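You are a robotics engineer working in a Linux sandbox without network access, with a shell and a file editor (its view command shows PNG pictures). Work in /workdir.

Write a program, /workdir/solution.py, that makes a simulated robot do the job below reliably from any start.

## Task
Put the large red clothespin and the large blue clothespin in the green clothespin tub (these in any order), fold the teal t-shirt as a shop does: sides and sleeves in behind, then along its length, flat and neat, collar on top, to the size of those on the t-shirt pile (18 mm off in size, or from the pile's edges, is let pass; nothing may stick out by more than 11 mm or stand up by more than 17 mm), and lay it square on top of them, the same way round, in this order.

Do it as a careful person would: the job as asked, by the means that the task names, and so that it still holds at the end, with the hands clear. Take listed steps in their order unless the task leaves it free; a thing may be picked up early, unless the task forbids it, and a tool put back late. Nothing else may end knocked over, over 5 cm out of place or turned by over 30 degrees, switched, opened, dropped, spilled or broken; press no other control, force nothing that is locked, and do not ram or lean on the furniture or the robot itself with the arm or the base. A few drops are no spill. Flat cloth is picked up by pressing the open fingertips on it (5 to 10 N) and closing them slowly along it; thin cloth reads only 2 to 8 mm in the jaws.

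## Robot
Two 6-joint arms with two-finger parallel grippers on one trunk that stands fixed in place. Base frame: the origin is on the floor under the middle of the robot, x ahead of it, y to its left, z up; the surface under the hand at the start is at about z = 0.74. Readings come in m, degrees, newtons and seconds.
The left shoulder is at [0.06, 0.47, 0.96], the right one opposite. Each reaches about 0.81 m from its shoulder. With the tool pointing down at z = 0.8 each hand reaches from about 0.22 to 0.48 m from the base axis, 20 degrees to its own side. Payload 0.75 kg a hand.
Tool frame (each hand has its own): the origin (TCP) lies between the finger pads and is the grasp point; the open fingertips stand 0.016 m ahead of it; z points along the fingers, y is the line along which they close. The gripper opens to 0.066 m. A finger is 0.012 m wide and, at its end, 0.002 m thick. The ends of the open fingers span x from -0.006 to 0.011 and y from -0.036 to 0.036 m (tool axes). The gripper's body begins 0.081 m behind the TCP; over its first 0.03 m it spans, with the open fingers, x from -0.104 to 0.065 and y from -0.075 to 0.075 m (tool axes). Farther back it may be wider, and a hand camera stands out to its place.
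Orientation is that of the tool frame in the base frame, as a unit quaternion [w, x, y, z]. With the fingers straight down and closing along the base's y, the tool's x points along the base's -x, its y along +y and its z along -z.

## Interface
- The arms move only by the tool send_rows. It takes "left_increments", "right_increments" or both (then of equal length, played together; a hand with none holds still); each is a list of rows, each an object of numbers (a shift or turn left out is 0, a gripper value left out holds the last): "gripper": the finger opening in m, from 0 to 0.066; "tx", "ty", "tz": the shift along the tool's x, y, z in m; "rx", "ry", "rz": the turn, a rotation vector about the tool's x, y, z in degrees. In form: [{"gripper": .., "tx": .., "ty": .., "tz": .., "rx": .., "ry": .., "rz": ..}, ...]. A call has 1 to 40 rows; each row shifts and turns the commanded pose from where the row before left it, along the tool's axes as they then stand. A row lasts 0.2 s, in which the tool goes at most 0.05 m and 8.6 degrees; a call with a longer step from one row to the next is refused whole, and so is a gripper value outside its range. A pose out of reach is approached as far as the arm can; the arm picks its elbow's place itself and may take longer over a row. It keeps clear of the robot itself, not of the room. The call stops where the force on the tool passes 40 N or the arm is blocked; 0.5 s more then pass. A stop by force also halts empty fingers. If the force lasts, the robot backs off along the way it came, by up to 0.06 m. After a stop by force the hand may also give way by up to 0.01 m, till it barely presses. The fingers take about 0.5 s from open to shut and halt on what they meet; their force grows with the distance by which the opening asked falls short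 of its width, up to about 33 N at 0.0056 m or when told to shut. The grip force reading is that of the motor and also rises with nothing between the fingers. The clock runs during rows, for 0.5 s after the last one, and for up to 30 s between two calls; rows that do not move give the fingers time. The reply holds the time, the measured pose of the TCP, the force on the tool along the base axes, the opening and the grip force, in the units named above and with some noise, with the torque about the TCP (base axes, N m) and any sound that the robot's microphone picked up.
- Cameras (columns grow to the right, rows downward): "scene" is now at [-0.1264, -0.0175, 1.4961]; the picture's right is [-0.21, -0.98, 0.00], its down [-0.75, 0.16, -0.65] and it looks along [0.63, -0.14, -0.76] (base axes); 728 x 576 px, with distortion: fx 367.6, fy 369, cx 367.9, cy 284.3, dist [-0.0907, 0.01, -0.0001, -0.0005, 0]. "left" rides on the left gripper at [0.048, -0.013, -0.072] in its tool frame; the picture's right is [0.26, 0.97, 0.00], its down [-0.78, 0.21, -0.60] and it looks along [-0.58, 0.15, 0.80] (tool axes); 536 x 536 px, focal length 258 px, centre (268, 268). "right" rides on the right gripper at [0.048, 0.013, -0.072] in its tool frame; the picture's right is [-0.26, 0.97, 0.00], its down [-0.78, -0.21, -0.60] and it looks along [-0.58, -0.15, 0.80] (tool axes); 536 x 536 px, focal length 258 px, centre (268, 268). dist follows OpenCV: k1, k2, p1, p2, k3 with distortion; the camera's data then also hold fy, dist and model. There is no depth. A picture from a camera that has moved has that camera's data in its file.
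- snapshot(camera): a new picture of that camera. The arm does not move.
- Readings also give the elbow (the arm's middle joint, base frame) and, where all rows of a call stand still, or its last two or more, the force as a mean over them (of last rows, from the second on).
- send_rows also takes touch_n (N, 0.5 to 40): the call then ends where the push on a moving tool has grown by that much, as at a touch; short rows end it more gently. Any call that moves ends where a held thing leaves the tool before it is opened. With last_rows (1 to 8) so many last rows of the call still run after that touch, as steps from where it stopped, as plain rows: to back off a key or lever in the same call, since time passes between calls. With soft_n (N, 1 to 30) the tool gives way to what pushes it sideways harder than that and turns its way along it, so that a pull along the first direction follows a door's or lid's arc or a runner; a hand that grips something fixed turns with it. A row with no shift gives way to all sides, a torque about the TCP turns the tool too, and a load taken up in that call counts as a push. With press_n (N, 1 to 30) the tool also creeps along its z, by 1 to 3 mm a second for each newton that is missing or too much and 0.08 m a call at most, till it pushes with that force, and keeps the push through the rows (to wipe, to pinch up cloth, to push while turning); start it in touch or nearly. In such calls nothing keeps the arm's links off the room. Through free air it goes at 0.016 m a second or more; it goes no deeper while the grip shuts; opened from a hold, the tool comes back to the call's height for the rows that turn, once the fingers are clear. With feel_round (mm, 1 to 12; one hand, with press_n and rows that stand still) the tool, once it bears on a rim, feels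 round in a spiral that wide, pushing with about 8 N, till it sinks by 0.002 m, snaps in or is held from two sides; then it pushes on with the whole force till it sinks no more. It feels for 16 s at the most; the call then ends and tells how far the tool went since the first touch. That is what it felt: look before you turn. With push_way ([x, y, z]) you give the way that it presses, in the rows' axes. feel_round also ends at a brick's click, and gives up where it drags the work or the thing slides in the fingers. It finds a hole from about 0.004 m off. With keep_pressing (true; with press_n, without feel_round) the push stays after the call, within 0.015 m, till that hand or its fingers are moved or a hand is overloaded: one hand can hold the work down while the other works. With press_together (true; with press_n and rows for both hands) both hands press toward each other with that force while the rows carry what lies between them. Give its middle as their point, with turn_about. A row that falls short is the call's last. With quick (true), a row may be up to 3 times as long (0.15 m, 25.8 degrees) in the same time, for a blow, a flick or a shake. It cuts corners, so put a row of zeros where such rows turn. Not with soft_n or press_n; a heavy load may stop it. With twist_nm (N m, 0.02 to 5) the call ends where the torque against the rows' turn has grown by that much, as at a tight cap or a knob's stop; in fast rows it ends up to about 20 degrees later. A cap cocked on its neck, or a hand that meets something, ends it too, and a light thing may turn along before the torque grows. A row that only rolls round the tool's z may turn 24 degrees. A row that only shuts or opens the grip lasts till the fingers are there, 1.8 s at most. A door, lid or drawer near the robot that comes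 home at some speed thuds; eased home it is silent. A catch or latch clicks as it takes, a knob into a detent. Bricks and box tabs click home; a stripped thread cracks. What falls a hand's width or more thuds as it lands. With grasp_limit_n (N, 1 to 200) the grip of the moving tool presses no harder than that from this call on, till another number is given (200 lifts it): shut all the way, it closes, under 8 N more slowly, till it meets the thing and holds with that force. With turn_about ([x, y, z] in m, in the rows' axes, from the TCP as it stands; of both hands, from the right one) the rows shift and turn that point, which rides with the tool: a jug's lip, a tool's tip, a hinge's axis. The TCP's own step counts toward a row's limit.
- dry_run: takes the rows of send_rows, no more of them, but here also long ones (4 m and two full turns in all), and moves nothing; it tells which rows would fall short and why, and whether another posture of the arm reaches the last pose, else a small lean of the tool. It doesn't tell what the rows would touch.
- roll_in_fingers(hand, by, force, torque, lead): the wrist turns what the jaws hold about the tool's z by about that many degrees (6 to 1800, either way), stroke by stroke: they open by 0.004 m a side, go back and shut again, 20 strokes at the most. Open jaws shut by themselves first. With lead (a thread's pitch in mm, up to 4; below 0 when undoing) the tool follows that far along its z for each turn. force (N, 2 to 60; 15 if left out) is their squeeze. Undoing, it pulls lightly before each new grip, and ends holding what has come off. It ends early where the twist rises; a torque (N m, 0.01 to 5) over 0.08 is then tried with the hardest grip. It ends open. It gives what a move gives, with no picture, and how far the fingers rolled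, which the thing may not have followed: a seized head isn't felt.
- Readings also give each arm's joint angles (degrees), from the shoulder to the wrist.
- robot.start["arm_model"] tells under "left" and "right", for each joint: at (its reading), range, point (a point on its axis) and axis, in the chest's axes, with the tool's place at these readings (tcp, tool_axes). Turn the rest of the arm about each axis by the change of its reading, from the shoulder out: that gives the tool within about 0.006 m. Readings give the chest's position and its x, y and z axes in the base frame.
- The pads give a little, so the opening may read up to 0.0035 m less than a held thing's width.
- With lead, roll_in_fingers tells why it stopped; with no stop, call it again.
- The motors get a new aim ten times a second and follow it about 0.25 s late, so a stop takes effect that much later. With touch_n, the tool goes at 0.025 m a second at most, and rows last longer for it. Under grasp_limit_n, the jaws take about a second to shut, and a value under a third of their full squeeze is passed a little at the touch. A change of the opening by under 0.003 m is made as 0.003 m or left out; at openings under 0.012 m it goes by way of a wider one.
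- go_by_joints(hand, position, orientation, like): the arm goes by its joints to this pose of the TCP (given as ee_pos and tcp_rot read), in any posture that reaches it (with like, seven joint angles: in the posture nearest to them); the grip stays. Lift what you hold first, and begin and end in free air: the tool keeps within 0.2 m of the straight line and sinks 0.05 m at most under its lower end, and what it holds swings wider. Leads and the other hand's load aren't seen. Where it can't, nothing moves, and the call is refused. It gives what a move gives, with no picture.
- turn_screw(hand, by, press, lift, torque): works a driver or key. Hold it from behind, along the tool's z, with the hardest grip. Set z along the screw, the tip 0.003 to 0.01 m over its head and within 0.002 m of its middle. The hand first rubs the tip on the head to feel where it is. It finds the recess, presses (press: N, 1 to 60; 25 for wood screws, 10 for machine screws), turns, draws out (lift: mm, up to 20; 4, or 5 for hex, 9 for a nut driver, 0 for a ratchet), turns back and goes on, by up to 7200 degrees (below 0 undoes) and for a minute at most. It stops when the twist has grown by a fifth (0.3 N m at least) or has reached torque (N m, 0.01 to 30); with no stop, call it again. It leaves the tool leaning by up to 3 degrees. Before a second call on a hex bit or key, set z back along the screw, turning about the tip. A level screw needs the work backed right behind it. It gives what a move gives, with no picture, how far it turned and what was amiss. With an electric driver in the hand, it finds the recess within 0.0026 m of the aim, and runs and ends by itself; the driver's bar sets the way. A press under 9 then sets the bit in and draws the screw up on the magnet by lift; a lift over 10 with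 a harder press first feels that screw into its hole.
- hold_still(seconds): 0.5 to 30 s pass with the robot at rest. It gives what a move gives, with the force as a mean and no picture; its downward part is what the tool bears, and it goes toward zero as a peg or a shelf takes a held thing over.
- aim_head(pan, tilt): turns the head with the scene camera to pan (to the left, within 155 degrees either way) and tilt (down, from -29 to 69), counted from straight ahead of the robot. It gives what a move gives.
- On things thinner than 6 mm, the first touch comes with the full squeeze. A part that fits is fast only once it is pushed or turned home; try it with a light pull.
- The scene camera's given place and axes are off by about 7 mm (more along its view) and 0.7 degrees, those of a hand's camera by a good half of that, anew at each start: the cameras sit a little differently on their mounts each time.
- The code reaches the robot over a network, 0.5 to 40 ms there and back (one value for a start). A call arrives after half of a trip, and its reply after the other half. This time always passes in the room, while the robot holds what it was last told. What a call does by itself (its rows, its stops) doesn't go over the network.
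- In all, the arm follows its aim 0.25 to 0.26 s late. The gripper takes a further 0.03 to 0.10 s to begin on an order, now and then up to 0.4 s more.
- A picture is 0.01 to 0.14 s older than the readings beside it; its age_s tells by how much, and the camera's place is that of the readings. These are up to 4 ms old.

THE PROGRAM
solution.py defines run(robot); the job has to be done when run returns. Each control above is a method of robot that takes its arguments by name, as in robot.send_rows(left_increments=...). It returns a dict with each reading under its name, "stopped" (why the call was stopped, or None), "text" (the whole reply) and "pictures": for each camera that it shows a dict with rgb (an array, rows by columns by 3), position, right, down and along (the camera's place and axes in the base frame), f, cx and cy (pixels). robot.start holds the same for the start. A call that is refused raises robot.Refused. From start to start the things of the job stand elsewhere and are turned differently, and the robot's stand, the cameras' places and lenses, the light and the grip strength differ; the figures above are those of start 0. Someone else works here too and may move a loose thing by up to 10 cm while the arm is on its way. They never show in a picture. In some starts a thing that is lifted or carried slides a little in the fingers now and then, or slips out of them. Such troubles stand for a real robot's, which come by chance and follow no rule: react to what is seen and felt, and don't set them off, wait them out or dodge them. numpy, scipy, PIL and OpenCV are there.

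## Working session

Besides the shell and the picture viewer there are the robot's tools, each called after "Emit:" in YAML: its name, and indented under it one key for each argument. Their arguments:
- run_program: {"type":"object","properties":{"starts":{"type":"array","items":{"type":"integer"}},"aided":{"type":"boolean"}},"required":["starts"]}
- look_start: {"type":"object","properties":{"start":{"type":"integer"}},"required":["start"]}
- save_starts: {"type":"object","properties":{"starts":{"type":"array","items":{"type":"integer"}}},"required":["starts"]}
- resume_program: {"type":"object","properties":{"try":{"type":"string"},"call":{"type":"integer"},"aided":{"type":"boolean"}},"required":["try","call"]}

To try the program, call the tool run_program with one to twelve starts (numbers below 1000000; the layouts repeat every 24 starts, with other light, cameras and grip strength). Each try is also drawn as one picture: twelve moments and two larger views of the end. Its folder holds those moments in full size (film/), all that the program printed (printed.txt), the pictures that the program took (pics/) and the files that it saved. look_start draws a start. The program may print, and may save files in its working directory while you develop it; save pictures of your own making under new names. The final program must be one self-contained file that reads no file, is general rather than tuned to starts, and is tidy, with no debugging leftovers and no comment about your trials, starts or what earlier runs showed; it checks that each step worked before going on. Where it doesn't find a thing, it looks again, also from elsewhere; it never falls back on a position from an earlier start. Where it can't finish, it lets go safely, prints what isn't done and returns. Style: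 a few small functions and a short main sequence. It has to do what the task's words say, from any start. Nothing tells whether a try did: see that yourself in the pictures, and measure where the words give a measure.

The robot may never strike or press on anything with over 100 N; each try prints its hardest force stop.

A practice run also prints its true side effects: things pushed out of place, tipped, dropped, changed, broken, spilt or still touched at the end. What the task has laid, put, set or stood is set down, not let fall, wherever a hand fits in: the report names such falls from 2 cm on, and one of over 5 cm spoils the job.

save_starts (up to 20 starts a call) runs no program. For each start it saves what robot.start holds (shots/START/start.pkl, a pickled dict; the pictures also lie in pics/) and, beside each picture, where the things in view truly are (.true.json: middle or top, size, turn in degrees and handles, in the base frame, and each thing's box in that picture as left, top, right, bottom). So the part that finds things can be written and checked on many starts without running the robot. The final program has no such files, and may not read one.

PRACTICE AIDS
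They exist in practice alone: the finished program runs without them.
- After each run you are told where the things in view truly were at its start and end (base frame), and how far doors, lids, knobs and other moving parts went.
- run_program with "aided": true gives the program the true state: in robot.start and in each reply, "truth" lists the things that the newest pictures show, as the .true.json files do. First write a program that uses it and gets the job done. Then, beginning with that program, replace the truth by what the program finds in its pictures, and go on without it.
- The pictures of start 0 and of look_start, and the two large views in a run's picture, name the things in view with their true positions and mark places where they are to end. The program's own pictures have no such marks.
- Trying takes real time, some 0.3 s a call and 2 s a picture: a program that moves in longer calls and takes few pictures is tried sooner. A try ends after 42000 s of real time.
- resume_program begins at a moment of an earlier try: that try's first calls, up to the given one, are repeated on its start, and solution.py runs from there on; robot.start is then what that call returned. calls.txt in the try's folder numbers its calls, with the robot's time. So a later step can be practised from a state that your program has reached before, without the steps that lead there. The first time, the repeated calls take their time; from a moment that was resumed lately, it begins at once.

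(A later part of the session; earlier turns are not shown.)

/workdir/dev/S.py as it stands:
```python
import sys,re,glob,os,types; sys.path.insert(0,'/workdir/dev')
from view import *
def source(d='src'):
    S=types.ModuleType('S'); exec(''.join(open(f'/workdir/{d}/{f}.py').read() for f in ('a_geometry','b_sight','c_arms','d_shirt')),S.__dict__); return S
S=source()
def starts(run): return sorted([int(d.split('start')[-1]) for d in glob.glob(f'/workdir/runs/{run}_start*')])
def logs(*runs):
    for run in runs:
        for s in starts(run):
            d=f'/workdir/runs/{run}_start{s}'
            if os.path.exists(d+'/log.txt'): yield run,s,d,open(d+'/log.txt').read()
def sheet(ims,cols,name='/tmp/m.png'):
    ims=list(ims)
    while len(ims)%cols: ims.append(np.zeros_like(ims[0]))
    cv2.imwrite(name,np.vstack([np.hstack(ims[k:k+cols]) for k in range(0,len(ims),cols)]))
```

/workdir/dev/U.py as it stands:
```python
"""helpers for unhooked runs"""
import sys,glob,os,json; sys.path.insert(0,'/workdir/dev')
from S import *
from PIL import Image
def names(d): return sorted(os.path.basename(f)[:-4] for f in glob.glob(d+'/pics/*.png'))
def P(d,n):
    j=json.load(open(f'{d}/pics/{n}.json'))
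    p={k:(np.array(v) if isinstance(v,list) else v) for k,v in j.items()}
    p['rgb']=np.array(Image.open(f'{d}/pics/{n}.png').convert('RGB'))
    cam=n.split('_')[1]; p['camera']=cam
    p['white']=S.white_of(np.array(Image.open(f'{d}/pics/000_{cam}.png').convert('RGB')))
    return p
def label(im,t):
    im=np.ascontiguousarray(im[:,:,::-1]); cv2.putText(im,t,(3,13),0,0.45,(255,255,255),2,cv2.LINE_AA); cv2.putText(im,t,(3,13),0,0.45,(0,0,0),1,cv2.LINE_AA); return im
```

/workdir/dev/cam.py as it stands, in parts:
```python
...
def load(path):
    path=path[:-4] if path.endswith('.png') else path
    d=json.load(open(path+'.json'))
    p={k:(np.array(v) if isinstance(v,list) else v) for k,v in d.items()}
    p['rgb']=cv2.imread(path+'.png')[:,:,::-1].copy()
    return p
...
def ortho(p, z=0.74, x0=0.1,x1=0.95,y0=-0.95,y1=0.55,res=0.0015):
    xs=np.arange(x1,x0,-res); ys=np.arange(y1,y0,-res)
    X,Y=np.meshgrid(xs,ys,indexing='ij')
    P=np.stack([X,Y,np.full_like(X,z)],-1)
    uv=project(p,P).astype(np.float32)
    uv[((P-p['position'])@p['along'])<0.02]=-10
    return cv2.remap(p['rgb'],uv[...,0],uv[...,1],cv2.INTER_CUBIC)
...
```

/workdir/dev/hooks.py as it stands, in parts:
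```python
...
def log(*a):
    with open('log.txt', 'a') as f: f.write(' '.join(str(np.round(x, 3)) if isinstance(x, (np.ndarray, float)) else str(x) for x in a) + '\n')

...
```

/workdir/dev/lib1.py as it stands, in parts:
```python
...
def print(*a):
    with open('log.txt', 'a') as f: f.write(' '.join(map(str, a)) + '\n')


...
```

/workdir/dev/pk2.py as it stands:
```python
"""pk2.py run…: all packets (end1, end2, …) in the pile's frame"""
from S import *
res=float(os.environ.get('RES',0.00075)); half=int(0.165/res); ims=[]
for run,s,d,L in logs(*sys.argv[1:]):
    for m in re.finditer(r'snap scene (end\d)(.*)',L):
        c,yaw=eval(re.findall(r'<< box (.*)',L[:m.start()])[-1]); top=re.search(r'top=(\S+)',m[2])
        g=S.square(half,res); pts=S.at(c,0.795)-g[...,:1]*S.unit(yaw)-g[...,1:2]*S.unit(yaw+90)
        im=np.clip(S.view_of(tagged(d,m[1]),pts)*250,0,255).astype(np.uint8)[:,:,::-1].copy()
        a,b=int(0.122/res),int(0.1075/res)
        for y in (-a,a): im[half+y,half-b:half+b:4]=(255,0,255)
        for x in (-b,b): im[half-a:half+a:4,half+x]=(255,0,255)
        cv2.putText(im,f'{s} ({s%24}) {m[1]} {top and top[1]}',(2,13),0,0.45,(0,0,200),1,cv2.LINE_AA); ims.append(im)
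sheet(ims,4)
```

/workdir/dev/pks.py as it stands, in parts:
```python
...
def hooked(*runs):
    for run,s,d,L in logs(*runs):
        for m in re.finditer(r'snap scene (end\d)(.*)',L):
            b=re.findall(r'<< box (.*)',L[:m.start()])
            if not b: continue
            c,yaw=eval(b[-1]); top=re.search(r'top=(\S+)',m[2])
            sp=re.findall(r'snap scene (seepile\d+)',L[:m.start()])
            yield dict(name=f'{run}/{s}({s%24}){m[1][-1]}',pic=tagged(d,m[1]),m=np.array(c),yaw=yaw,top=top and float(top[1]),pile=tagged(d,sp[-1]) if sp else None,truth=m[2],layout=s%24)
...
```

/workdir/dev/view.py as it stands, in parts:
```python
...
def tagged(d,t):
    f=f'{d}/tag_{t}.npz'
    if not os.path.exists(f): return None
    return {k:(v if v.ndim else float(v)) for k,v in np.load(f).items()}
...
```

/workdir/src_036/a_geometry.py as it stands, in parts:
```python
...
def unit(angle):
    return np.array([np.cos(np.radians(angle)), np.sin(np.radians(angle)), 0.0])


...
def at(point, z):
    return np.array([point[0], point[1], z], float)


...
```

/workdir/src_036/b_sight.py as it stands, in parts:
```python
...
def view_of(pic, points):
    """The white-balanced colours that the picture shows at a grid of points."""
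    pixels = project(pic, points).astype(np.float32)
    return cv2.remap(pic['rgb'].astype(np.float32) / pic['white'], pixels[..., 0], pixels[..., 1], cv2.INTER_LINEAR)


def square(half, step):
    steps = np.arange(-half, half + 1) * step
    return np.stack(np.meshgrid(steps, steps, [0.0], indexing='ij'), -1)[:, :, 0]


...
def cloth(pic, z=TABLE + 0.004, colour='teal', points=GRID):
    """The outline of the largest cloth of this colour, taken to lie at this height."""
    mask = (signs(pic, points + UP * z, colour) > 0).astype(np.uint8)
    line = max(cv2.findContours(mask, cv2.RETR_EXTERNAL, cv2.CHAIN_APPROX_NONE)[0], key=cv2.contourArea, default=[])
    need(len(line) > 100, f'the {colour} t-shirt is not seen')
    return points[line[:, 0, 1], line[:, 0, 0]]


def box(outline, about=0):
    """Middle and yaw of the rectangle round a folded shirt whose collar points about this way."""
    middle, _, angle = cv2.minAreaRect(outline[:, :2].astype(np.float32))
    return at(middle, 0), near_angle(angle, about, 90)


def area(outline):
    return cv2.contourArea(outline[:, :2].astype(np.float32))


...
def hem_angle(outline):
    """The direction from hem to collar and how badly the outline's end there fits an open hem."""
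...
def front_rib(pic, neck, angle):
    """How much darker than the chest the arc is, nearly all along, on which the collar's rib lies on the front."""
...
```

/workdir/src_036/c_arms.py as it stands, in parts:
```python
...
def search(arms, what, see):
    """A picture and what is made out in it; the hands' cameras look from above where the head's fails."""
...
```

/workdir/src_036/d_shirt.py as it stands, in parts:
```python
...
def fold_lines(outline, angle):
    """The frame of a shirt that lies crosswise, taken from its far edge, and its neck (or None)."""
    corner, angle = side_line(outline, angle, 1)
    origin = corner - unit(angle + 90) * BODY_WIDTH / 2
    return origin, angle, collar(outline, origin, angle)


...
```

Emit:
run_program:
  starts: [172,174,175,179,180,181,182,183,184,188,189,190]
  aided: true

```text
start 172: the program ran to its end; ended at 678 s after 301 calls; force stops 1, the hardest at 42 N; side effects: none; picture: runs/036_start172/film.png
truly, at the start (base frame, m): large red clothespin middle [0.302, 0.197, 0.748], turned -70.0 degrees; peg tub top [0.554, 0.219, 0.744], turned -124.0 degrees; large blue clothespin middle [0.381, 0.116, 0.748], turned -107.0 degrees; teal t-shirt middle [0.47, -0.106, 0.768], its own corners (two of the hem, then the upper outer ends) [[0.484, -0.146, 0.743], [0.422, -0.149, 0.741], [0.45, 0.035, 0.741], [0.532, -0.168, 0.745]], the middle of its top edge [0.538, -0.137, 0.742], 22% lying open; green clothespin tub middle [0.554, 0.219, 0.76], turned -124.0 degrees
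truly, at the end (base frame, m): large red clothespin middle [0.577, 0.197, 0.752], turned 52.0 degrees; peg tub top [0.559, 0.21, 0.744], turned -130.0 degrees; large blue clothespin middle [0.549, 0.22, 0.752], turned 50.0 degrees; teal t-shirt middle [0.441, -0.486, 0.794], its own corners (two of the hem, then the upper outer ends) [[0.537, -0.42, 0.783], [0.571, -0.503, 0.789], [0.527, -0.475, 0.793], [0.479, -0.459, 0.796]], the middle of its top edge [0.534, -0.435, 0.792], 27% lying open; folded orange t-shirt middle [0.451, -0.489, 0.771], turned -73.0 degrees; folded yellow t-shirt middle [0.462, -0.48, 0.75], turned -73.0 degrees; red shop towel middle [0.623, 0.727, 0.758], its own corners [[0.579, 0.735, 0.741], [0.543, 0.668, 0.755], [0.661, 0.578, 0.742], [0.64, 0.854, 0.741]], 33% lying open; green clothespin tub middle [0.559, 0.21, 0.76], turned -130.0 degrees

start 174: the program ran to its end; ended at 613 s after 278 calls; force stops 0; side effects: none; picture: runs/036_start174/film.png
truly, at the start (base frame, m): large red clothespin middle [0.328, 0.131, 0.748], turned -88.0 degrees; peg tub top [0.586, 0.096, 0.744], turned -123.0 degrees; large blue clothespin middle [0.397, 0.207, 0.748], turned 88.0 degrees; teal t-shirt middle [0.536, -0.2, 0.768], its own corners (two of the hem, then the upper outer ends) [[0.551, -0.24, 0.743], [0.489, -0.244, 0.741], [0.513, -0.059, 0.741], [0.599, -0.261, 0.745]], the middle of its top edge [0.605, -0.23, 0.742], 22% lying open; green clothespin tub middle [0.586, 0.096, 0.76], turned -123.0 degrees
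truly, at the end (base frame, m): large red clothespin middle [0.573, 0.105, 0.752], turned -131.0 degrees; peg tub top [0.579, 0.103, 0.744], turned -126.0 degrees; large blue clothespin middle [0.543, 0.117, 0.752], turned -128.0 degrees; teal t-shirt middle [0.521, -0.596, 0.793], its own corners (two of the hem, then the upper outer ends) [[0.632, -0.512, 0.786], [0.67, -0.595, 0.798], [0.544, -0.562, 0.796], [0.572, -0.599, 0.802]], the middle of its top edge [0.619, -0.558, 0.804], 29% lying open; folded orange t-shirt middle [0.529, -0.587, 0.771], turned -67.0 degrees; folded yellow t-shirt middle [0.538, -0.585, 0.75], turned -68.0 degrees

start 175: the program ran to its end; ended at 666 s after 285 calls; force stops 0; side effects: none; picture: runs/036_start175/film.png
truly, at the start (base frame, m): large red clothespin middle [0.332, 0.145, 0.748], turned -72.0 degrees; peg tub top [0.534, 0.153, 0.744], turned -73.0 degrees; large blue clothespin middle [0.422, 0.123, 0.748], turned -74.0 degrees; teal t-shirt middle [0.521, -0.183, 0.768], its own corners (two of the hem, then the upper outer ends) [[0.517, -0.226, 0.743], [0.46, -0.202, 0.741], [0.564, -0.047, 0.741], [0.551, -0.266, 0.745]], the middle of its top edge [0.57, -0.24, 0.742], 22% lying open; green clothespin tub middle [0.534, 0.153, 0.76], turned -73.0 degrees
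truly, at the end (base frame, m): large red clothespin middle [0.516, 0.141, 0.752], turned -81.0 degrees; peg tub top [0.538, 0.151, 0.744], turned -76.0 degrees; large blue clothespin middle [0.553, 0.148, 0.752], turned -77.0 degrees; teal t-shirt middle [0.556, -0.594, 0.792], its own corners (two of the hem, then the upper outer ends) [[0.666, -0.509, 0.791], [0.696, -0.616, 0.8], [0.607, -0.595, 0.786], [0.607, -0.585, 0.794]], the middle of its top edge [0.66, -0.547, 0.792], 30% lying open; folded orange t-shirt middle [0.557, -0.59, 0.771], turned -71.0 degrees; folded yellow t-shirt middle [0.565, -0.58, 0.75], turned -72.0 degrees

start 179: the program ran to its end; ended at 658 s after 279 calls; force stops 0; side effects: none; picture: runs/036_start179/film.png
truly, at the start (base frame, m): large red clothespin middle [0.256, 0.036, 0.748], turned -63.0 degrees; peg tub top [0.522, 0.044, 0.744], turned -114.0 degrees; large blue clothespin middle [0.375, 0.152, 0.748], turned -128.0 degrees; teal t-shirt middle [0.32, -0.222, 0.768], its own corners (two of the hem, then the upper outer ends) [[0.329, -0.264, 0.743], [0.267, -0.259, 0.741], [0.318, -0.08, 0.741], [0.373, -0.292, 0.745]], the middle of its top edge [0.383, -0.262, 0.742], 22% lying open; green clothespin tub middle [0.522, 0.044, 0.76], turned -114.0 degrees; folded orange t-shirt middle [0.425, -0.617, 0.771], turned -83.0 degrees; folded yellow t-shirt middle [0.437, -0.607, 0.75], turned -86.0 degrees
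truly, at the end (base frame, m): large red clothespin middle [0.513, 0.059, 0.752], turned -117.0 degrees; peg tub top [0.521, 0.045, 0.744], turned -115.0 degrees; large blue clothespin middle [0.54, 0.043, 0.752], turned -120.0 degrees; teal t-shirt middle [0.429, -0.61, 0.793], its own corners (two of the hem, then the upper outer ends) [[0.546, -0.552, 0.788], [0.553, -0.606, 0.8], [0.488, -0.6, 0.796], [0.463, -0.633, 0.795]], the middle of its top edge [0.536, -0.591, 0.804], 28% lying open; red shop towel middle [0.573, 0.626, 0.758], its own corners [[0.529, 0.635, 0.741], [0.493, 0.568, 0.755], [0.611, 0.477, 0.742], [0.591, 0.753, 0.741]], 33% lying open; folded orange t-shirt middle [0.446, -0.609, 0.771], turned -82.0 degrees; folded yellow t-shirt middle [0.464, -0.6, 0.75], turned -82.0 degrees

start 180: the program ran to its end; ended at 558 s after 261 calls; force stops 0; side effects: none; picture: runs/036_start180/film.png
truly, at the start (base frame, m): large red clothespin middle [0.276, 0.227, 0.748], turned -65.0 degrees; peg tub top [0.604, 0.17, 0.744], turned -71.0 degrees; large blue clothespin middle [0.475, 0.315, 0.748], turned -68.0 degrees; teal t-shirt middle [0.474, -0.005, 0.768], its own corners (two of the hem, then the upper outer ends) [[0.487, -0.046, 0.743], [0.425, -0.047, 0.741], [0.457, 0.137, 0.741], [0.534, -0.069, 0.745]], the middle of its top edge [0.541, -0.037, 0.742], 22% lying open; green clothespin tub middle [0.604, 0.17, 0.76], turned -71.0 degrees
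truly, at the end (base frame, m): large red clothespin middle [0.64, 0.43, 0.752], turned -68.0 degrees; peg tub top [0.655, 0.432, 0.744], turned -68.0 degrees; large blue clothespin middle [0.678, 0.432, 0.752], turned -66.0 degrees; teal t-shirt middle [0.438, 0.021, 0.749], its own corners (two of the hem, then the upper outer ends) [[0.699, 0.118, 0.743], [0.636, -0.084, 0.75], [0.258, -0.065, 0.756], [0.402, 0.118, 0.741]], the middle of its top edge [0.219, 0.079, 0.742], 75% lying open; green clothespin tub middle [0.655, 0.432, 0.76], turned -68.0 degrees; folded orange t-shirt middle [0.404, -0.447, 0.771], turned -85.0 degrees; folded yellow t-shirt middle [0.419, -0.442, 0.75], turned -85.0 degrees
Not done: the t-shirt (move cap)
Not done: putting the tub back (the t-shirt lies there)

start 181: the program ran to its end; ended at 644 s after 289 calls; force stops 0; side effects: none; picture: runs/036_start181/film.png
truly, at the start (base frame, m): large red clothespin middle [0.28, 0.212, 0.748], turned 21.0 degrees; peg tub top [0.545, 0.277, 0.744], turned -82.0 degrees; large blue clothespin middle [0.433, 0.366, 0.748], turned -117.0 degrees; teal t-shirt middle [0.456, -0.052, 0.768], its own corners (two of the hem, then the upper outer ends) [[0.463, -0.094, 0.743], [0.402, -0.086, 0.741], [0.463, 0.091, 0.741], [0.506, -0.125, 0.745]], the middle of its top edge [0.518, -0.095, 0.742], 22% lying open; green clothespin tub middle [0.545, 0.277, 0.76], turned -82.0 degrees
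truly, at the end (base frame, m): large red clothespin middle [0.535, 0.301, 0.752], turned -75.0 degrees; peg tub top [0.553, 0.291, 0.744], turned -76.0 degrees; large blue clothespin middle [0.565, 0.302, 0.752], turned 111.0 degrees; teal t-shirt middle [0.395, -0.35, 0.791], its own corners (two of the hem, then the upper outer ends) [[0.522, -0.367, 0.795], [0.496, -0.462, 0.784], [0.438, -0.364, 0.787], [0.438, -0.37, 0.796]], the middle of its top edge [0.492, -0.393, 0.799], 31% lying open; green clothespin tub middle [0.553, 0.291, 0.76], turned -76.0 degrees

start 182: the program ran to its end; ended at 566 s after 251 calls; force stops 0; side effects: none; picture: runs/036_start182/film.png
truly, at the start (base frame, m): large red clothespin middle [0.257, 0.2, 0.748], turned -89.0 degrees; peg tub top [0.592, 0.27, 0.744], turned -51.0 degrees; large blue clothespin middle [0.337, 0.189, 0.748], turned -130.0 degrees; teal t-shirt middle [0.475, -0.059, 0.768], its own corners (two of the hem, then the upper outer ends) [[0.478, -0.102, 0.743], [0.418, -0.089, 0.741], [0.491, 0.082, 0.741], [0.519, -0.136, 0.745]], the middle of its top edge [0.533, -0.107, 0.742], 22% lying open; green clothespin tub middle [0.592, 0.27, 0.76], turned -51.0 degrees
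truly, at the end (base frame, m): large red clothespin middle [0.599, 0.262, 0.752], turned -41.0 degrees; peg tub top [0.611, 0.286, 0.744], turned -40.0 degrees; large blue clothespin middle [0.624, 0.283, 0.752], turned -42.0 degrees; teal t-shirt middle [0.442, -0.391, 0.792], its own corners (two of the hem, then the upper outer ends) [[0.556, -0.303, 0.788], [0.566, -0.398, 0.794], [0.474, -0.366, 0.79], [0.508, -0.409, 0.793]], the middle of its top edge [0.557, -0.385, 0.798], 29% lying open; folded orange t-shirt middle [0.449, -0.39, 0.771], turned -80.0 degrees; green clothespin tub middle [0.611, 0.286, 0.76], turned -40.0 degrees; folded yellow t-shirt middle [0.461, -0.382, 0.75], turned -81.0 degrees

start 183: the program ran to its end; ended at 782 s after 342 calls; force stops 0; side effects: none; picture: runs/036_start183/film.png
truly, at the start (base frame, m): large red clothespin middle [0.32, 0.224, 0.748], turned 55.0 degrees; peg tub top [0.564, 0.336, 0.744], turned -108.0 degrees; large blue clothespin middle [0.446, 0.231, 0.748], turned -133.0 degrees; teal t-shirt middle [0.472, 0.03, 0.768], its own corners (two of the hem, then the upper outer ends) [[0.46, -0.011, 0.743], [0.408, 0.024, 0.741], [0.54, 0.155, 0.741], [0.485, -0.057, 0.745]], the middle of its top edge [0.509, -0.035, 0.742], 22% lying open; green clothespin tub middle [0.564, 0.336, 0.76], turned -108.0 degrees
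truly, at the end (base frame, m): large red clothespin middle [0.599, 0.32, 0.752], turned -111.0 degrees; peg tub top [0.565, 0.332, 0.744], turned -112.0 degrees; large blue clothespin middle [0.554, 0.348, 0.752], turned -116.0 degrees; teal t-shirt middle [0.402, -0.489, 0.793], its own corners (two of the hem, then the upper outer ends) [[0.486, -0.383, 0.785], [0.523, -0.491, 0.787], [0.463, -0.461, 0.793], [0.452, -0.487, 0.795]], the middle of its top edge [0.507, -0.444, 0.784], 29% lying open; green clothespin tub middle [0.565, 0.332, 0.76], turned -112.0 degrees; folded orange t-shirt middle [0.41, -0.488, 0.771], turned -70.0 degrees; folded yellow t-shirt middle [0.42, -0.483, 0.75], turned -67.0 degrees

start 184: the program ran to its end; ended at 633 s after 280 calls; force stops 0; side effects: none; picture: runs/036_start184/film.png
truly, at the start (base frame, m): large red clothespin middle [0.306, 0.103, 0.748], turned -55.0 degrees; peg tub top [0.532, 0.129, 0.744], turned -114.0 degrees; large blue clothespin middle [0.276, 0.222, 0.748], turned -95.0 degrees; teal t-shirt middle [0.512, -0.122, 0.768], its own corners (two of the hem, then the upper outer ends) [[0.532, -0.16, 0.743], [0.471, -0.171, 0.741], [0.474, 0.015, 0.741], [0.582, -0.176, 0.745]], the middle of its top edge [0.584, -0.144, 0.742], 22% lying open; green clothespin tub middle [0.532, 0.129, 0.76], turned -114.0 degrees
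truly, at the end (base frame, m): large red clothespin middle [0.529, 0.119, 0.752], turned -110.0 degrees; peg tub top [0.545, 0.117, 0.744], turned -110.0 degrees; large blue clothespin middle [0.56, 0.11, 0.752], turned -110.0 degrees; teal t-shirt middle [0.37, -0.554, 0.791], its own corners (two of the hem, then the upper outer ends) [[0.48, -0.458, 0.783], [0.515, -0.617, 0.791], [0.435, -0.604, 0.79], [0.422, -0.558, 0.787]], the middle of its top edge [0.479, -0.503, 0.79], 31% lying open; folded orange t-shirt middle [0.373, -0.552, 0.771], turned -76.0 degrees; folded yellow t-shirt middle [0.386, -0.543, 0.75], turned -72.0 degrees; red shop towel middle [0.623, 0.727, 0.758], its own corners [[0.579, 0.735, 0.741], [0.543, 0.668, 0.755], [0.661, 0.578, 0.742], [0.64, 0.854, 0.741]], 33% lying open

start 188: the program ran to its end; ended at 579 s after 271 calls; force stops 0; side effects: none; picture: runs/036_start188/film.png
truly, at the start (base frame, m): large red clothespin middle [0.285, 0.12, 0.748], turned -59.0 degrees; peg tub top [0.571, 0.119, 0.744], turned -115.0 degrees; large blue clothespin middle [0.381, 0.124, 0.748], turned -80.0 degrees; teal t-shirt middle [0.467, -0.245, 0.768], its own corners (two of the hem, then the upper outer ends) [[0.464, -0.289, 0.743], [0.406, -0.266, 0.741], [0.504, -0.108, 0.741], [0.499, -0.327, 0.745]], the middle of its top edge [0.517, -0.301, 0.742], 22% lying open; green clothespin tub middle [0.571, 0.119, 0.76], turned -115.0 degrees
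truly, at the end (base frame, m): large red clothespin middle [0.651, 0.426, 0.752], turned -112.0 degrees; peg tub top [0.657, 0.41, 0.744], turned -114.0 degrees; large blue clothespin middle [0.677, 0.408, 0.752], turned -114.0 degrees; teal t-shirt middle [0.415, -0.021, 0.745], its own corners (two of the hem, then the upper outer ends) [[0.559, 0.227, 0.742], [0.285, 0.218, 0.746], [0.373, -0.143, 0.746], [0.633, -0.141, 0.741]], the middle of its top edge [0.392, -0.241, 0.742], 81% lying open; folded orange t-shirt middle [0.441, -0.559, 0.771], turned -124.0 degrees; folded yellow t-shirt middle [0.453, -0.561, 0.75], turned -124.0 degrees; red shop towel middle [0.623, 0.676, 0.758], its own corners [[0.579, 0.685, 0.741], [0.543, 0.618, 0.755], [0.661, 0.527, 0.742], [0.641, 0.803, 0.741]], 33% lying open; green clothespin tub middle [0.657, 0.41, 0.76], turned -114.0 degrees
Not done: the t-shirt (move cap)
Not done: putting the tub back (the t-shirt lies there)

start 189: the program ran to its end; ended at 716 s after 303 calls; force stops 0; side effects: none; picture: runs/036_start189/film.png
truly, at the start (base frame, m): large red clothespin middle [0.396, 0.128, 0.748], turned 42.0 degrees; peg tub top [0.639, 0.137, 0.744], turned -83.0 degrees; large blue clothespin middle [0.454, 0.251, 0.748], turned -148.0 degrees; teal t-shirt middle [0.517, -0.209, 0.768], its own corners (two of the hem, then the upper outer ends) [[0.53, -0.25, 0.743], [0.468, -0.25, 0.741], [0.503, -0.067, 0.741], [0.577, -0.274, 0.745]], the middle of its top edge [0.585, -0.242, 0.742], 22% lying open; green clothespin tub middle [0.639, 0.137, 0.76], turned -83.0 degrees
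truly, at the end (base frame, m): large red clothespin middle [0.623, 0.125, 0.752], turned 92.0 degrees; peg tub top [0.636, 0.132, 0.744], turned -86.0 degrees; large blue clothespin middle [0.66, 0.124, 0.752], turned 84.0 degrees; teal t-shirt middle [0.609, -0.518, 0.792], its own corners (two of the hem, then the upper outer ends) [[0.677, -0.399, 0.762], [0.658, -0.548, 0.788], [0.704, -0.535, 0.784], [0.68, -0.488, 0.783]], the middle of its top edge [0.733, -0.47, 0.76], 33% lying open; folded orange t-shirt middle [0.604, -0.513, 0.771], turned -87.0 degrees; folded yellow t-shirt middle [0.617, -0.507, 0.75], turned -88.0 degrees

start 190: the program ran to its end; ended at 595 s after 285 calls; force stops 0; side effects: none; picture: runs/036_start190/film.png
truly, at the start (base frame, m): large red clothespin middle [0.352, 0.091, 0.748], turned 68.0 degrees; peg tub top [0.577, 0.123, 0.744], turned -116.0 degrees; large blue clothespin middle [0.413, 0.048, 0.748], turned -93.0 degrees; teal t-shirt middle [0.437, -0.235, 0.768], its own corners (two of the hem, then the upper outer ends) [[0.447, -0.277, 0.743], [0.385, -0.273, 0.741], [0.432, -0.093, 0.741], [0.492, -0.304, 0.745]], the middle of its top edge [0.502, -0.273, 0.742], 22% lying open; green clothespin tub middle [0.577, 0.123, 0.76], turned -116.0 degrees
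truly, at the end (base frame, m): large red clothespin middle [0.564, 0.131, 0.753], turned 66.0 degrees; peg tub top [0.576, 0.117, 0.745], turned -115.0 degrees; large blue clothespin middle [0.601, 0.114, 0.753], turned -114.0 degrees; teal t-shirt middle [0.371, -0.041, 0.749], its own corners (two of the hem, then the upper outer ends) [[0.325, 0.221, 0.742], [0.478, 0.103, 0.742], [0.412, -0.219, 0.743], [0.519, -0.018, 0.741]], the middle of its top edge [0.347, -0.216, 0.751], 47% lying open; folded orange t-shirt middle [0.437, -0.642, 0.771], turned -90.0 degrees; folded yellow t-shirt middle [0.446, -0.639, 0.75], turned -93.0 degrees; red shop towel middle [0.673, 0.627, 0.758], its own corners [[0.629, 0.635, 0.741], [0.593, 0.568, 0.755], [0.711, 0.478, 0.742], [0.69, 0.754, 0.741]], 33% lying open
Not done: the t-shirt (move cap)
```

```bash
cd /workdir/runs; for d in 036_start*; do echo "== $d"; grep -E "^(VARIANT|REJECT|TOP|OUT|MISS)|edges fold_sides|^>> (spread|turn_over|lay_by|draw_left|pull_off)|^DRAPE|!!" $d/log.txt | sed -E 's/^>> (\w+).*/\1/; s/^DRAPE.*/D/; s/ +edges fold_sides/E/; s/MISS lay_on_pile forced redo//' | cut -c1-70 | tr '\n' '|'; echo; done; cd ../dev; RES=0.0009 python3 pk2.py 036
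```

```text
== 036_start172
VARIANT 0.212|spread|lay_by_hem|lay_by_side|E [[-92, 122], [-92, 122]]|D|D|TOP 0.821 bare 0.021|REJECT a part of the t-shirt sticks out||pull_off|VARIANT 0.204|spread|turn_over|   !! stopped in row 7 (left hand): the force on the tool passed its l|MISS pinch stopped in row 7 (left hand): the force on the tool passed |MISS turn_over stopped in row 7 (left hand): the force on the tool pas|spread|turn_over|lay_by_hem|lay_by_side|lay_by_side|E [[-86, 114], [-85, 115]]|D|D|TOP 0.827 bare 0.022|REJECT a crease stands up from the t-shirt|OUT [-14.   5.  -0.   2.]|
== 036_start174
VARIANT 0.212|spread|lay_by_hem|lay_by_side|E [[-96, 114], [-90, 118]]|D|TOP 0.814 bare 0.021|OUT [-4.  3. 15.  8.]|REJECT the t-shirt does not lie square on the pile||pull_off|VARIANT 0.204|spread|turn_over|draw_left|lay_by_hem|lay_by_side|E [[-95, 109], [-89, 110]]|D|TOP 0.807 bare 0.02|OUT [3. 3. 1. 0.]|
== 036_start175
VARIANT 0.204|spread|lay_by_hem|lay_by_side|E [[-81, 108], [-77, 111]]|E [[-85, 111], [-81, 114]]|E [[-88, 116], [-81, 119]]|D|D|TOP 0.808 bare 0.02|REJECT a part of the t-shirt sticks out||pull_off|VARIANT 0.212|spread|turn_over|lay_by_hem|lay_by_side|E [[-96, 121], [-87, 121]]|D|D|TOP 0.81 bare 0.019|OUT [ 5. -3. 18.  5.]|REJECT the t-shirt does not lie square on the pile|
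== 036_start179
VARIANT 0.212|spread|lay_by_hem|lay_by_side|E [[-86, 120], [-92, 124]]|D|D|D|D|TOP 0.832 bare 0.019|REJECT a crease stands up from the t-shirt|OUT [ 7.  4. 26.  9.]|REJECT the t-shirt does not lie square on the pile||pull_off|VARIANT 0.204|spread|turn_over|lay_by_hem|lay_by_side|lay_by_side|E [[-86, 116], [-85, 118]]|D|D|D|D|TOP 0.816 bare 0.022|OUT [-11.   9.   3.  -5.]|
== 036_start180
VARIANT 0.204|spread|lay_by_hem|lay_by_side|E [[-99, 113], [-94, 115]]|E [[-82, 113], [-76, 115]]|E [[-87, 113], [-82, 113]]|E [[-85, 117], [-80, 117]]|D|D|TOP 0.819 bare 0.025|OUT [-2. -8. 11. -2.]||pull_off|VARIANT 0.212|spread|turn_over|turn_over|spread|turn_over|draw_left|lay_by_hem|lay_by_hem|lay_by_hem|
== 036_start181
VARIANT 0.212|spread|lay_by_hem|lay_by_side|E [[-92, 122], [-93, 122]]|D|D|TOP 0.819 bare 0.017|OUT [-10.  -1.  26.  15.]|REJECT the t-shirt does not lie square on the pile||pull_off|VARIANT 0.204|spread|spread|turn_over|lay_by_hem|lay_by_side|lay_by_side|lay_by_side|lay_by_side|E [[-88, 116], [-87, 119]]|D|TOP 0.819 bare 0.018|OUT [-3. -4.  7. 19.]|REJECT the t-shirt does not lie square on the pile|
== 036_start182
VARIANT 0.212|spread|lay_by_hem|lay_by_side|E [[-98, 119], [-95, 117]]|D|TOP 0.81 bare 0.02|OUT [1. 5. 8. 3.]||pull_off|VARIANT 0.204|spread|turn_over|lay_by_hem|lay_by_side|E [[-87, 111], [-85, 113]]|D|D|D|TOP 0.81 bare 0.019|OUT [-6.  6.  2. -1.]|
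== 036_start183
VARIANT 0.212|spread|turn_over|spread|turn_over|lay_by_hem|lay_by_side|E [[-93, 112], [-97, 114]]|D|D|TOP 0.833 bare 0.017|REJECT a crease stands up from the t-shirt|OUT [-3. 12.  1.  5.]||pull_off|VARIANT 0.204|spread|turn_over|draw_left|lay_by_hem|spread|lay_by_hem|lay_by_side|E [[-92, 112], [-87, 112]]|D|D|TOP 0.813 bare 0.022|OUT [-8.  9.  4.  5.]|
== 036_start184
VARIANT 0.204|spread|lay_by_hem|lay_by_side|E [[-90, 108], [-86, 112]]|D|TOP 0.807 bare 0.018|OUT [-1. -1. -1. 10.]||pull_off|VARIANT 0.212|spread|turn_over|lay_by_hem|lay_by_side|lay_by_side|lay_by_side|lay_by_side|E [[-98, 115], [-97, 116]]|D|D|TOP 0.812 bare 0.016|OUT [ 1.  1. 24. 17.]|REJECT the t-shirt does not lie square on the pile|
== 036_start188
VARIANT 0.212|spread|lay_by_hem|lay_by_side|E [[-98, 114], [-96, 117]]|D|REJECT the t-shirt hangs over the side of the pile|OUT [ 4. -5. -5.  9.]||pull_off|VARIANT 0.204|spread|turn_over|MISS pinch the fingers caught no cloth|MISS turn_over the fingers caught no cloth|spread|turn_over|lay_by_hem|lay_by_side|lay_by_side|lay_by_side|lay_by_side|
== 036_start189
VARIANT 0.204|spread|lay_by_hem|lay_by_side|E [[-91, 114], [-84, 119]]|D|D|TOP 0.82 bare 0.023|OUT [-6.  2.  9.  9.]||pull_off|VARIANT 0.212|spread|turn_over|lay_by_hem|lay_by_side|lay_by_side|E [[-88, 116], [-87, 118]]|E [[-90, 118], [-88, 120]]|D|D|D|D|TOP 0.817 bare 0.022|OUT [17. 11. 18.  7.]|REJECT the t-shirt does not lie square on the pile|
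== 036_start190
VARIANT 0.212|spread|lay_by_hem|lay_by_side|lay_by_side|lay_by_side|lay_by_side|spread|turn_over|spread|VARIANT 0.204|spread|turn_over|MISS pinch the fingers caught no cloth|MISS turn_over the fingers caught no cloth|spread|turn_over|turn_over|spread|turn_over|turn_over|spread|
```

View /tmp/m.png

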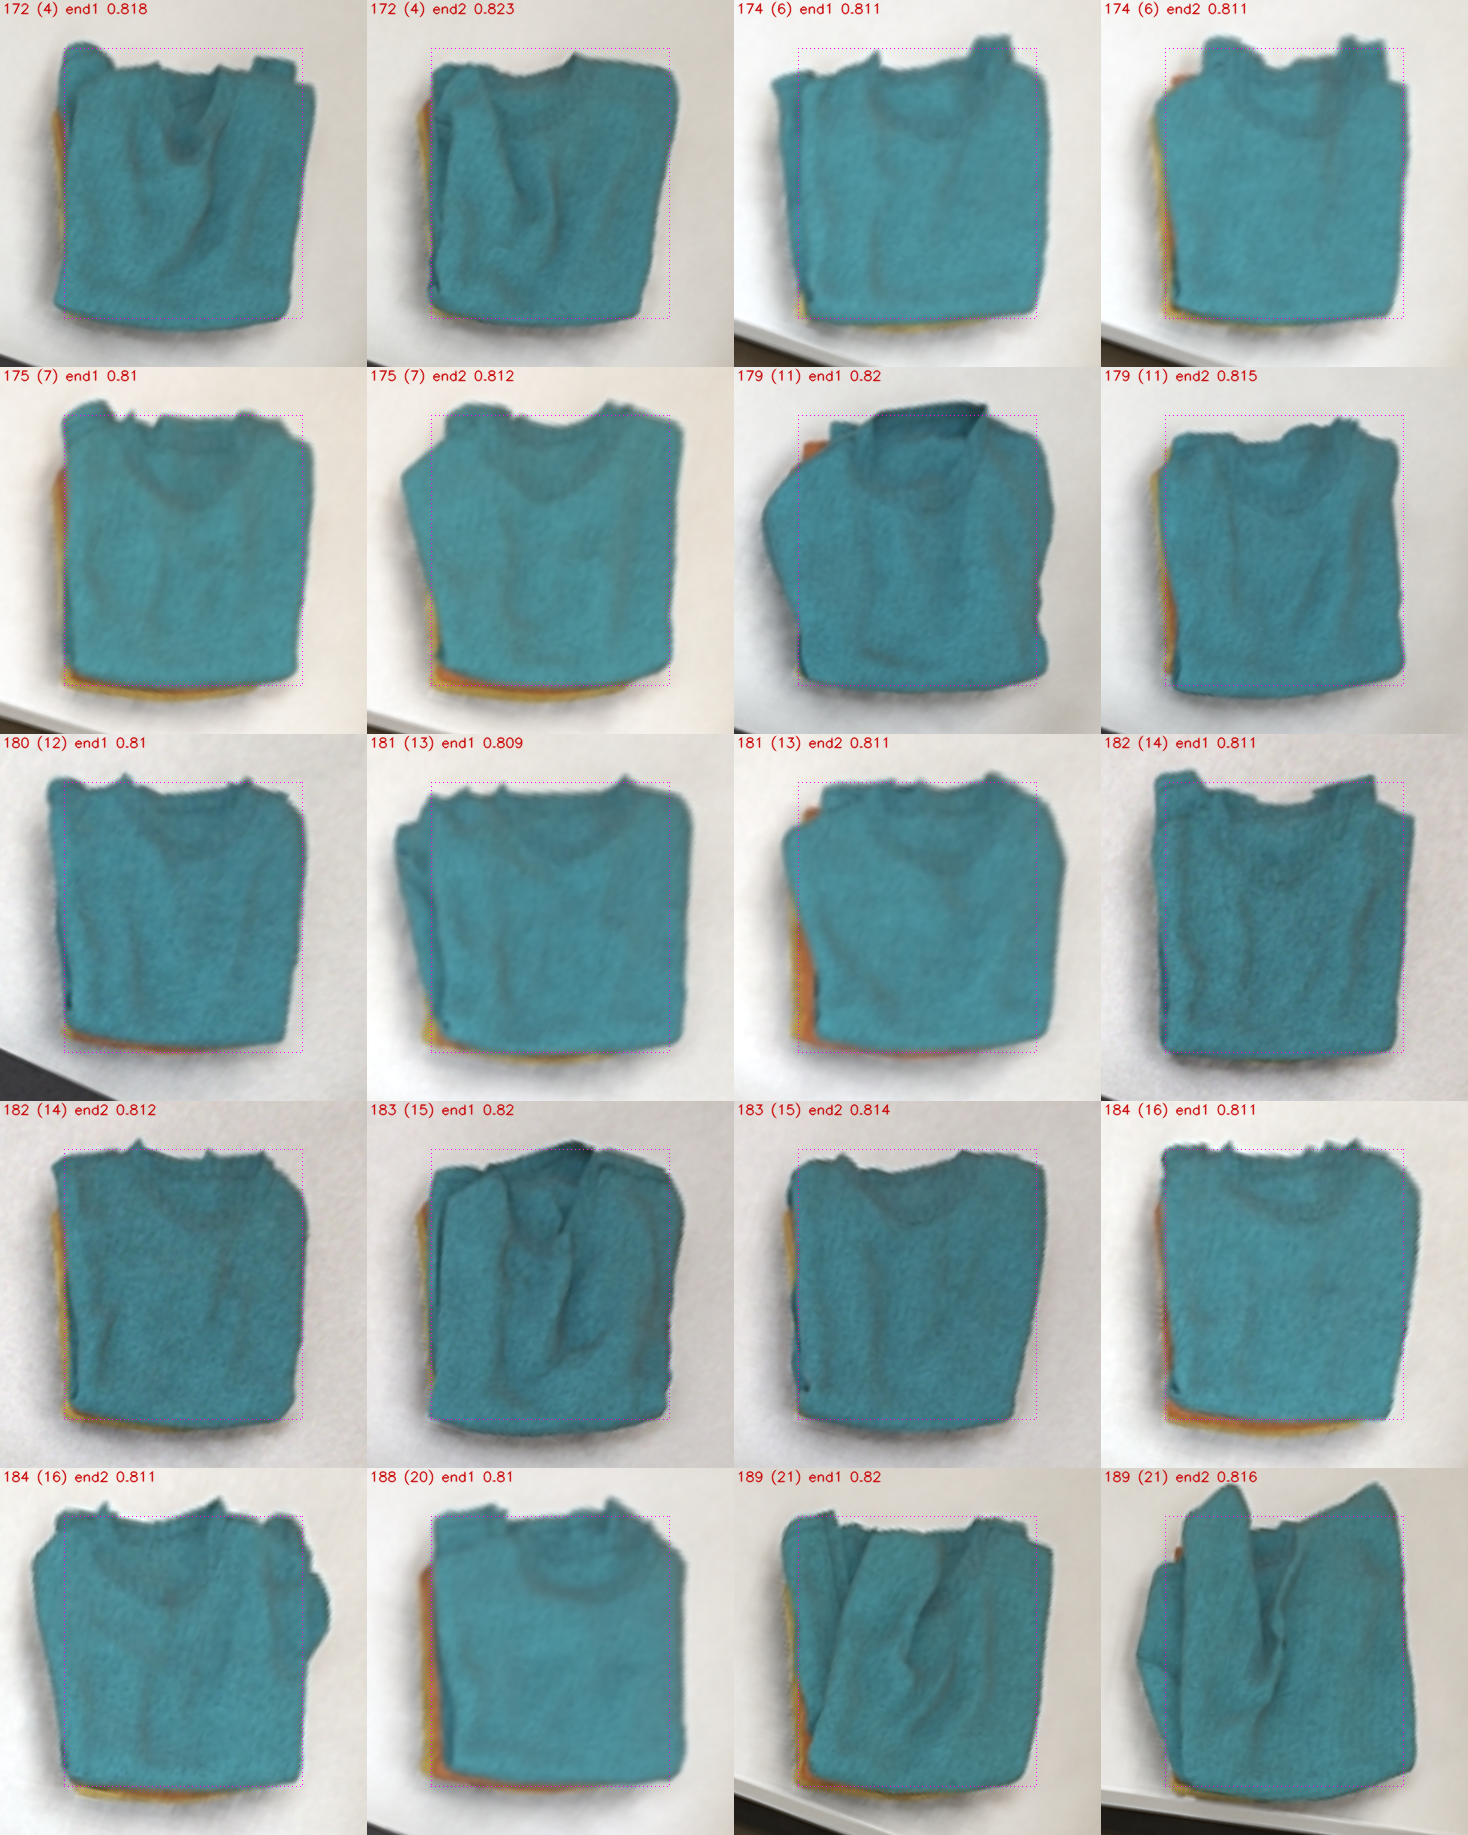

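```bash
cd /workdir/runs; for d in 036_start*; do echo "$d $(grep -o 't=[0-9.]* r=[0-9]*' $d/log.txt | tail -1) $(stat -c %y $d/log.txt | cut -c12-19)"; done; for d in 034_start*; do echo -n "$(grep -o 't=[0-9.]* r=[0-9]*' $d/log.txt | tail -1); "; done; echo; for d in 036_start*; do grep -A14 ">> pull_off" $d/log.txt | grep -E "^#.* r \[" | sed -n 2,4p | grep -o "w=.*" | tr '\n' ' '; echo -n " | "; done; echo; grep -B6 -A2 "stopped in row" 036_start172/log.txt | cut -c1-200 | head -14
```

```text
036_start172 t=677.5 r=8261 13:22:29
036_start174 t=613.1 r=7084 13:02:07
036_start175 t=665.6 r=7719 13:12:44
036_start179 t=658.2 r=8004 13:18:11
036_start180 t=557.8 r=7349 13:07:11
036_start181 t=643.6 r=8025 13:18:31
036_start182 t=565.7 r=7522 13:09:27
036_start183 t=781.8 r=8911 13:33:17
036_start184 t=633.2 r=7454 13:08:20
036_start188 t=579.0 r=7435 13:08:01
036_start189 t=716.1 r=8247 13:21:33
036_start190 t=595.3 r=8525 13:26:50
t=620.7 r=6308; t=290.7 r=3563; t=307.5 r=3717; t=329.9 r=3919; t=357.8 r=4426; t=310.3 r=3862; t=306.0 r=4057; t=391.9 r=4882; t=319.3 r=4170; t=338.0 r=3884; t=448.5 r=5296; t=314.7 r=3995; 
w=0.0036 w=0.0032 w=0.0032  | w=0.007 w=0.0043 w=0.0039  | w=0.0056 w=0.0029 w=0.0029  | w=0.004 w=0.004 w=0.0038  | w=0.0027 w=0.0027 w=0.0027  | w=0.0022 w=0.0022 w=0.0022  | w=0.0047 w=0.003 w=0.003  | w=0.0038 w=0.0038 w=0.0036  | w=0.0059 w=0.0051 w=0.0034  | w=0.0 w=0.0488 w=0.0039  | w=0.0071 w=0.004 w=0.0037  |  | 
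#169 snap left turnoverL0 
<< offset [-0.003, 0.005, -0.0]
#170 snap right turnoverR0 
<< offset [0.001, -0.005, -0.0]
#171 t=370.6 r=4939 l [0.273 0.218 0.758] [-49   0  -1] err=[ -8 -14  14] F=[-1.9, 1.6, -0.4] w=0.0027
#171 t=370.6 r=4939 r [ 0.548 -0.022  0.763] [42 17 17] err=[ 0 12 19] F=[5.1, 4.5, 0.6] w=0.0017
   !! stopped in row 7 (left hand): the force on the tool passed its limit at 42 N (the readings are from after the stop); the commanded pose is now the measured one
MISS pinch stopped in row 7 (left hand): the force on the tool passed its limit at 42 N (the readings are from after the stop); the commanded pose is now the measured one
MISS turn_over stopped in row 7 (left hand): the force on the tool passed its limit at 42 N (the readings are from after the stop); the commanded pose is now the measured one
>> put_down []
#172 t=371.3 r=4952 l [0.273 0.217 0.759] [-49   0  -1] err=[0 0 1] F=[-0.6, -0.2, 0.2] w=0.0027
```

```bash
cd /workdir/dev; cat > /tmp/a.py <<'E'
from U import *
ims=[]
for s,rng in ((181,range(7,12)),(184,range(7,12)),(188,range(9,14)),(190,range(2,20)),(180,range(5,14))):
    d=f'/workdir/runs/036_start{s}'; L=open(d+'/log.txt').read()
    for k in rng:
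        p=tagged(d,f'layout{k}')
        if p is None: continue
        o=S.cloth(p); a,mis=S.hem_angle(o); t=f'{s}/{k} a{a} m{mis*1000:.0f} A{S.area(o):.3f}'; t2=''
        if abs(a+90)<30:
            org,ax,neck=S.fold_lines(o,a)
            u,v=((o-org)@S.unit(ax+x) for x in (0,90))
            own=np.array(eval(re.search(rf'layout{k} own=(\[\[.*?\]\])',L)[1]))
            t2=f"sd{v[(abs(u-0.13)<0.11)&(v>0.1)].std()*1000:.1f} "+('noneck' if neck is None else f'off{(neck-org)@S.unit(ax+90)*1000:.0f} rib{S.front_rib(p,neck,ax):.3f}')+f' s{int(own[0,0]>own[1,0])}'
        im=label(ortho(p,0.745,0.15,0.8,-0.4,0.4,0.0034),t); cv2.putText(im,t2,(3,28),0,0.45,(0,0,200),1,cv2.LINE_AA); ims.append(im)
sheet(ims,7)
E
PYTHONPATH=.:$PYTHONPATH python3 /tmp/a.py; cat > /tmp/b.py <<'E'
from pks import *
import pickle
K=[k for k in pickle.load(open('/tmp/K.pkl','rb')) if k['name'][:3]>'032' or k['name'].endswith('1')]+list(hooked('036'))+[k for k in hooked('029','030','031') if k['name'].endswith('1')]
pickle.dump(K,open('/tmp/K2.pkl','wb'))
R=[]
for k in K:
    try: m,y=S.box(S.cloth(k['pic'],0.795),k['yaw'])
    except Exception: continue
    c=S.square(40,0.002)[5:70]
    g=S.view_of(k['pic'],S.at(m,0.795)+c[...,:1]*S.unit(y)+c[...,1:2]*S.unit(y+90))[...,1]
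    g=cv2.GaussianBlur(g,(0,0),1,sigmaY=3)
    step=abs(np.log(g[:,4:]/g[:,:-4]))
    R.append((round(float(np.percentile(step.max(1),60)),3),round(float(step.max()),3),k['name'],k['top']))
for r in sorted(R)[::-1][:34]: print(*r)
print(len(R),np.median([r[0] for r in R]),[r for r in sorted(R)[::-1][34:] if r[3] and r[3]>0.818])
E
PYTHONPATH=.:$PYTHONPATH python3 /tmp/b.py
```

```text
0.242 0.322 036/183(15)1 0.82
0.226 0.323 036/189(21)2 0.816
0.222 0.309 031/69(21)1 0.823
0.209 0.3 036/189(21)1 0.82
0.191 0.421 032/117(21)1 0.843
0.188 0.224 029/35(11)1 0.815
0.173 0.222 035/207(15)1 None
0.171 0.237 033/141(21)1 0.819
0.17 0.199 036/172(4)2 0.823
0.158 0.197 032/87(15)1 0.817
0.157 0.201 036/172(4)1 0.818
0.15 0.185 031/59(11)1 0.827
0.133 0.361 033/124(4)1 0.813
0.128 0.146 034/167(23)1 0.818
0.127 0.154 030/4(4)1 0.816
0.124 0.141 029/45(21)1 0.826
0.119 0.159 033/141(21)2 0.825
0.117 0.138 036/182(14)1 0.811
0.115 0.205 036/182(14)2 0.812
0.115 0.171 032/93(21)1 0.819
0.115 0.146 032/82(10)1 0.818
0.104 0.238 032/76(4)1 0.815
0.102 0.133 034/147(3)1 0.812
0.1 0.129 034/159(15)1 0.814
0.099 0.179 029/33(9)1 0.812
0.099 0.118 030/20(20)1 0.811
0.098 0.177 029/26(2)1 0.812
0.097 0.12 036/180(12)1 0.81
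0.095 0.118 034/154(10)1 0.817
0.095 0.117 031/52(4)1 0.815
0.093 0.142 030/13(13)1 0.813
0.093 0.107 032/94(22)1 0.812
0.092 0.115 033/125(5)1 0.811
0.091 0.134 036/183(15)2 0.814
106 0.075 [(0.09, 0.124, '030/6(6)1', 0.821), (0.081, 0.099, '029/44(20)1', 0.828), (0.079, 0.105, '036/179(11)1', 0.82), (0.065, 0.09, '031/60(12)1', 0.819)]
```

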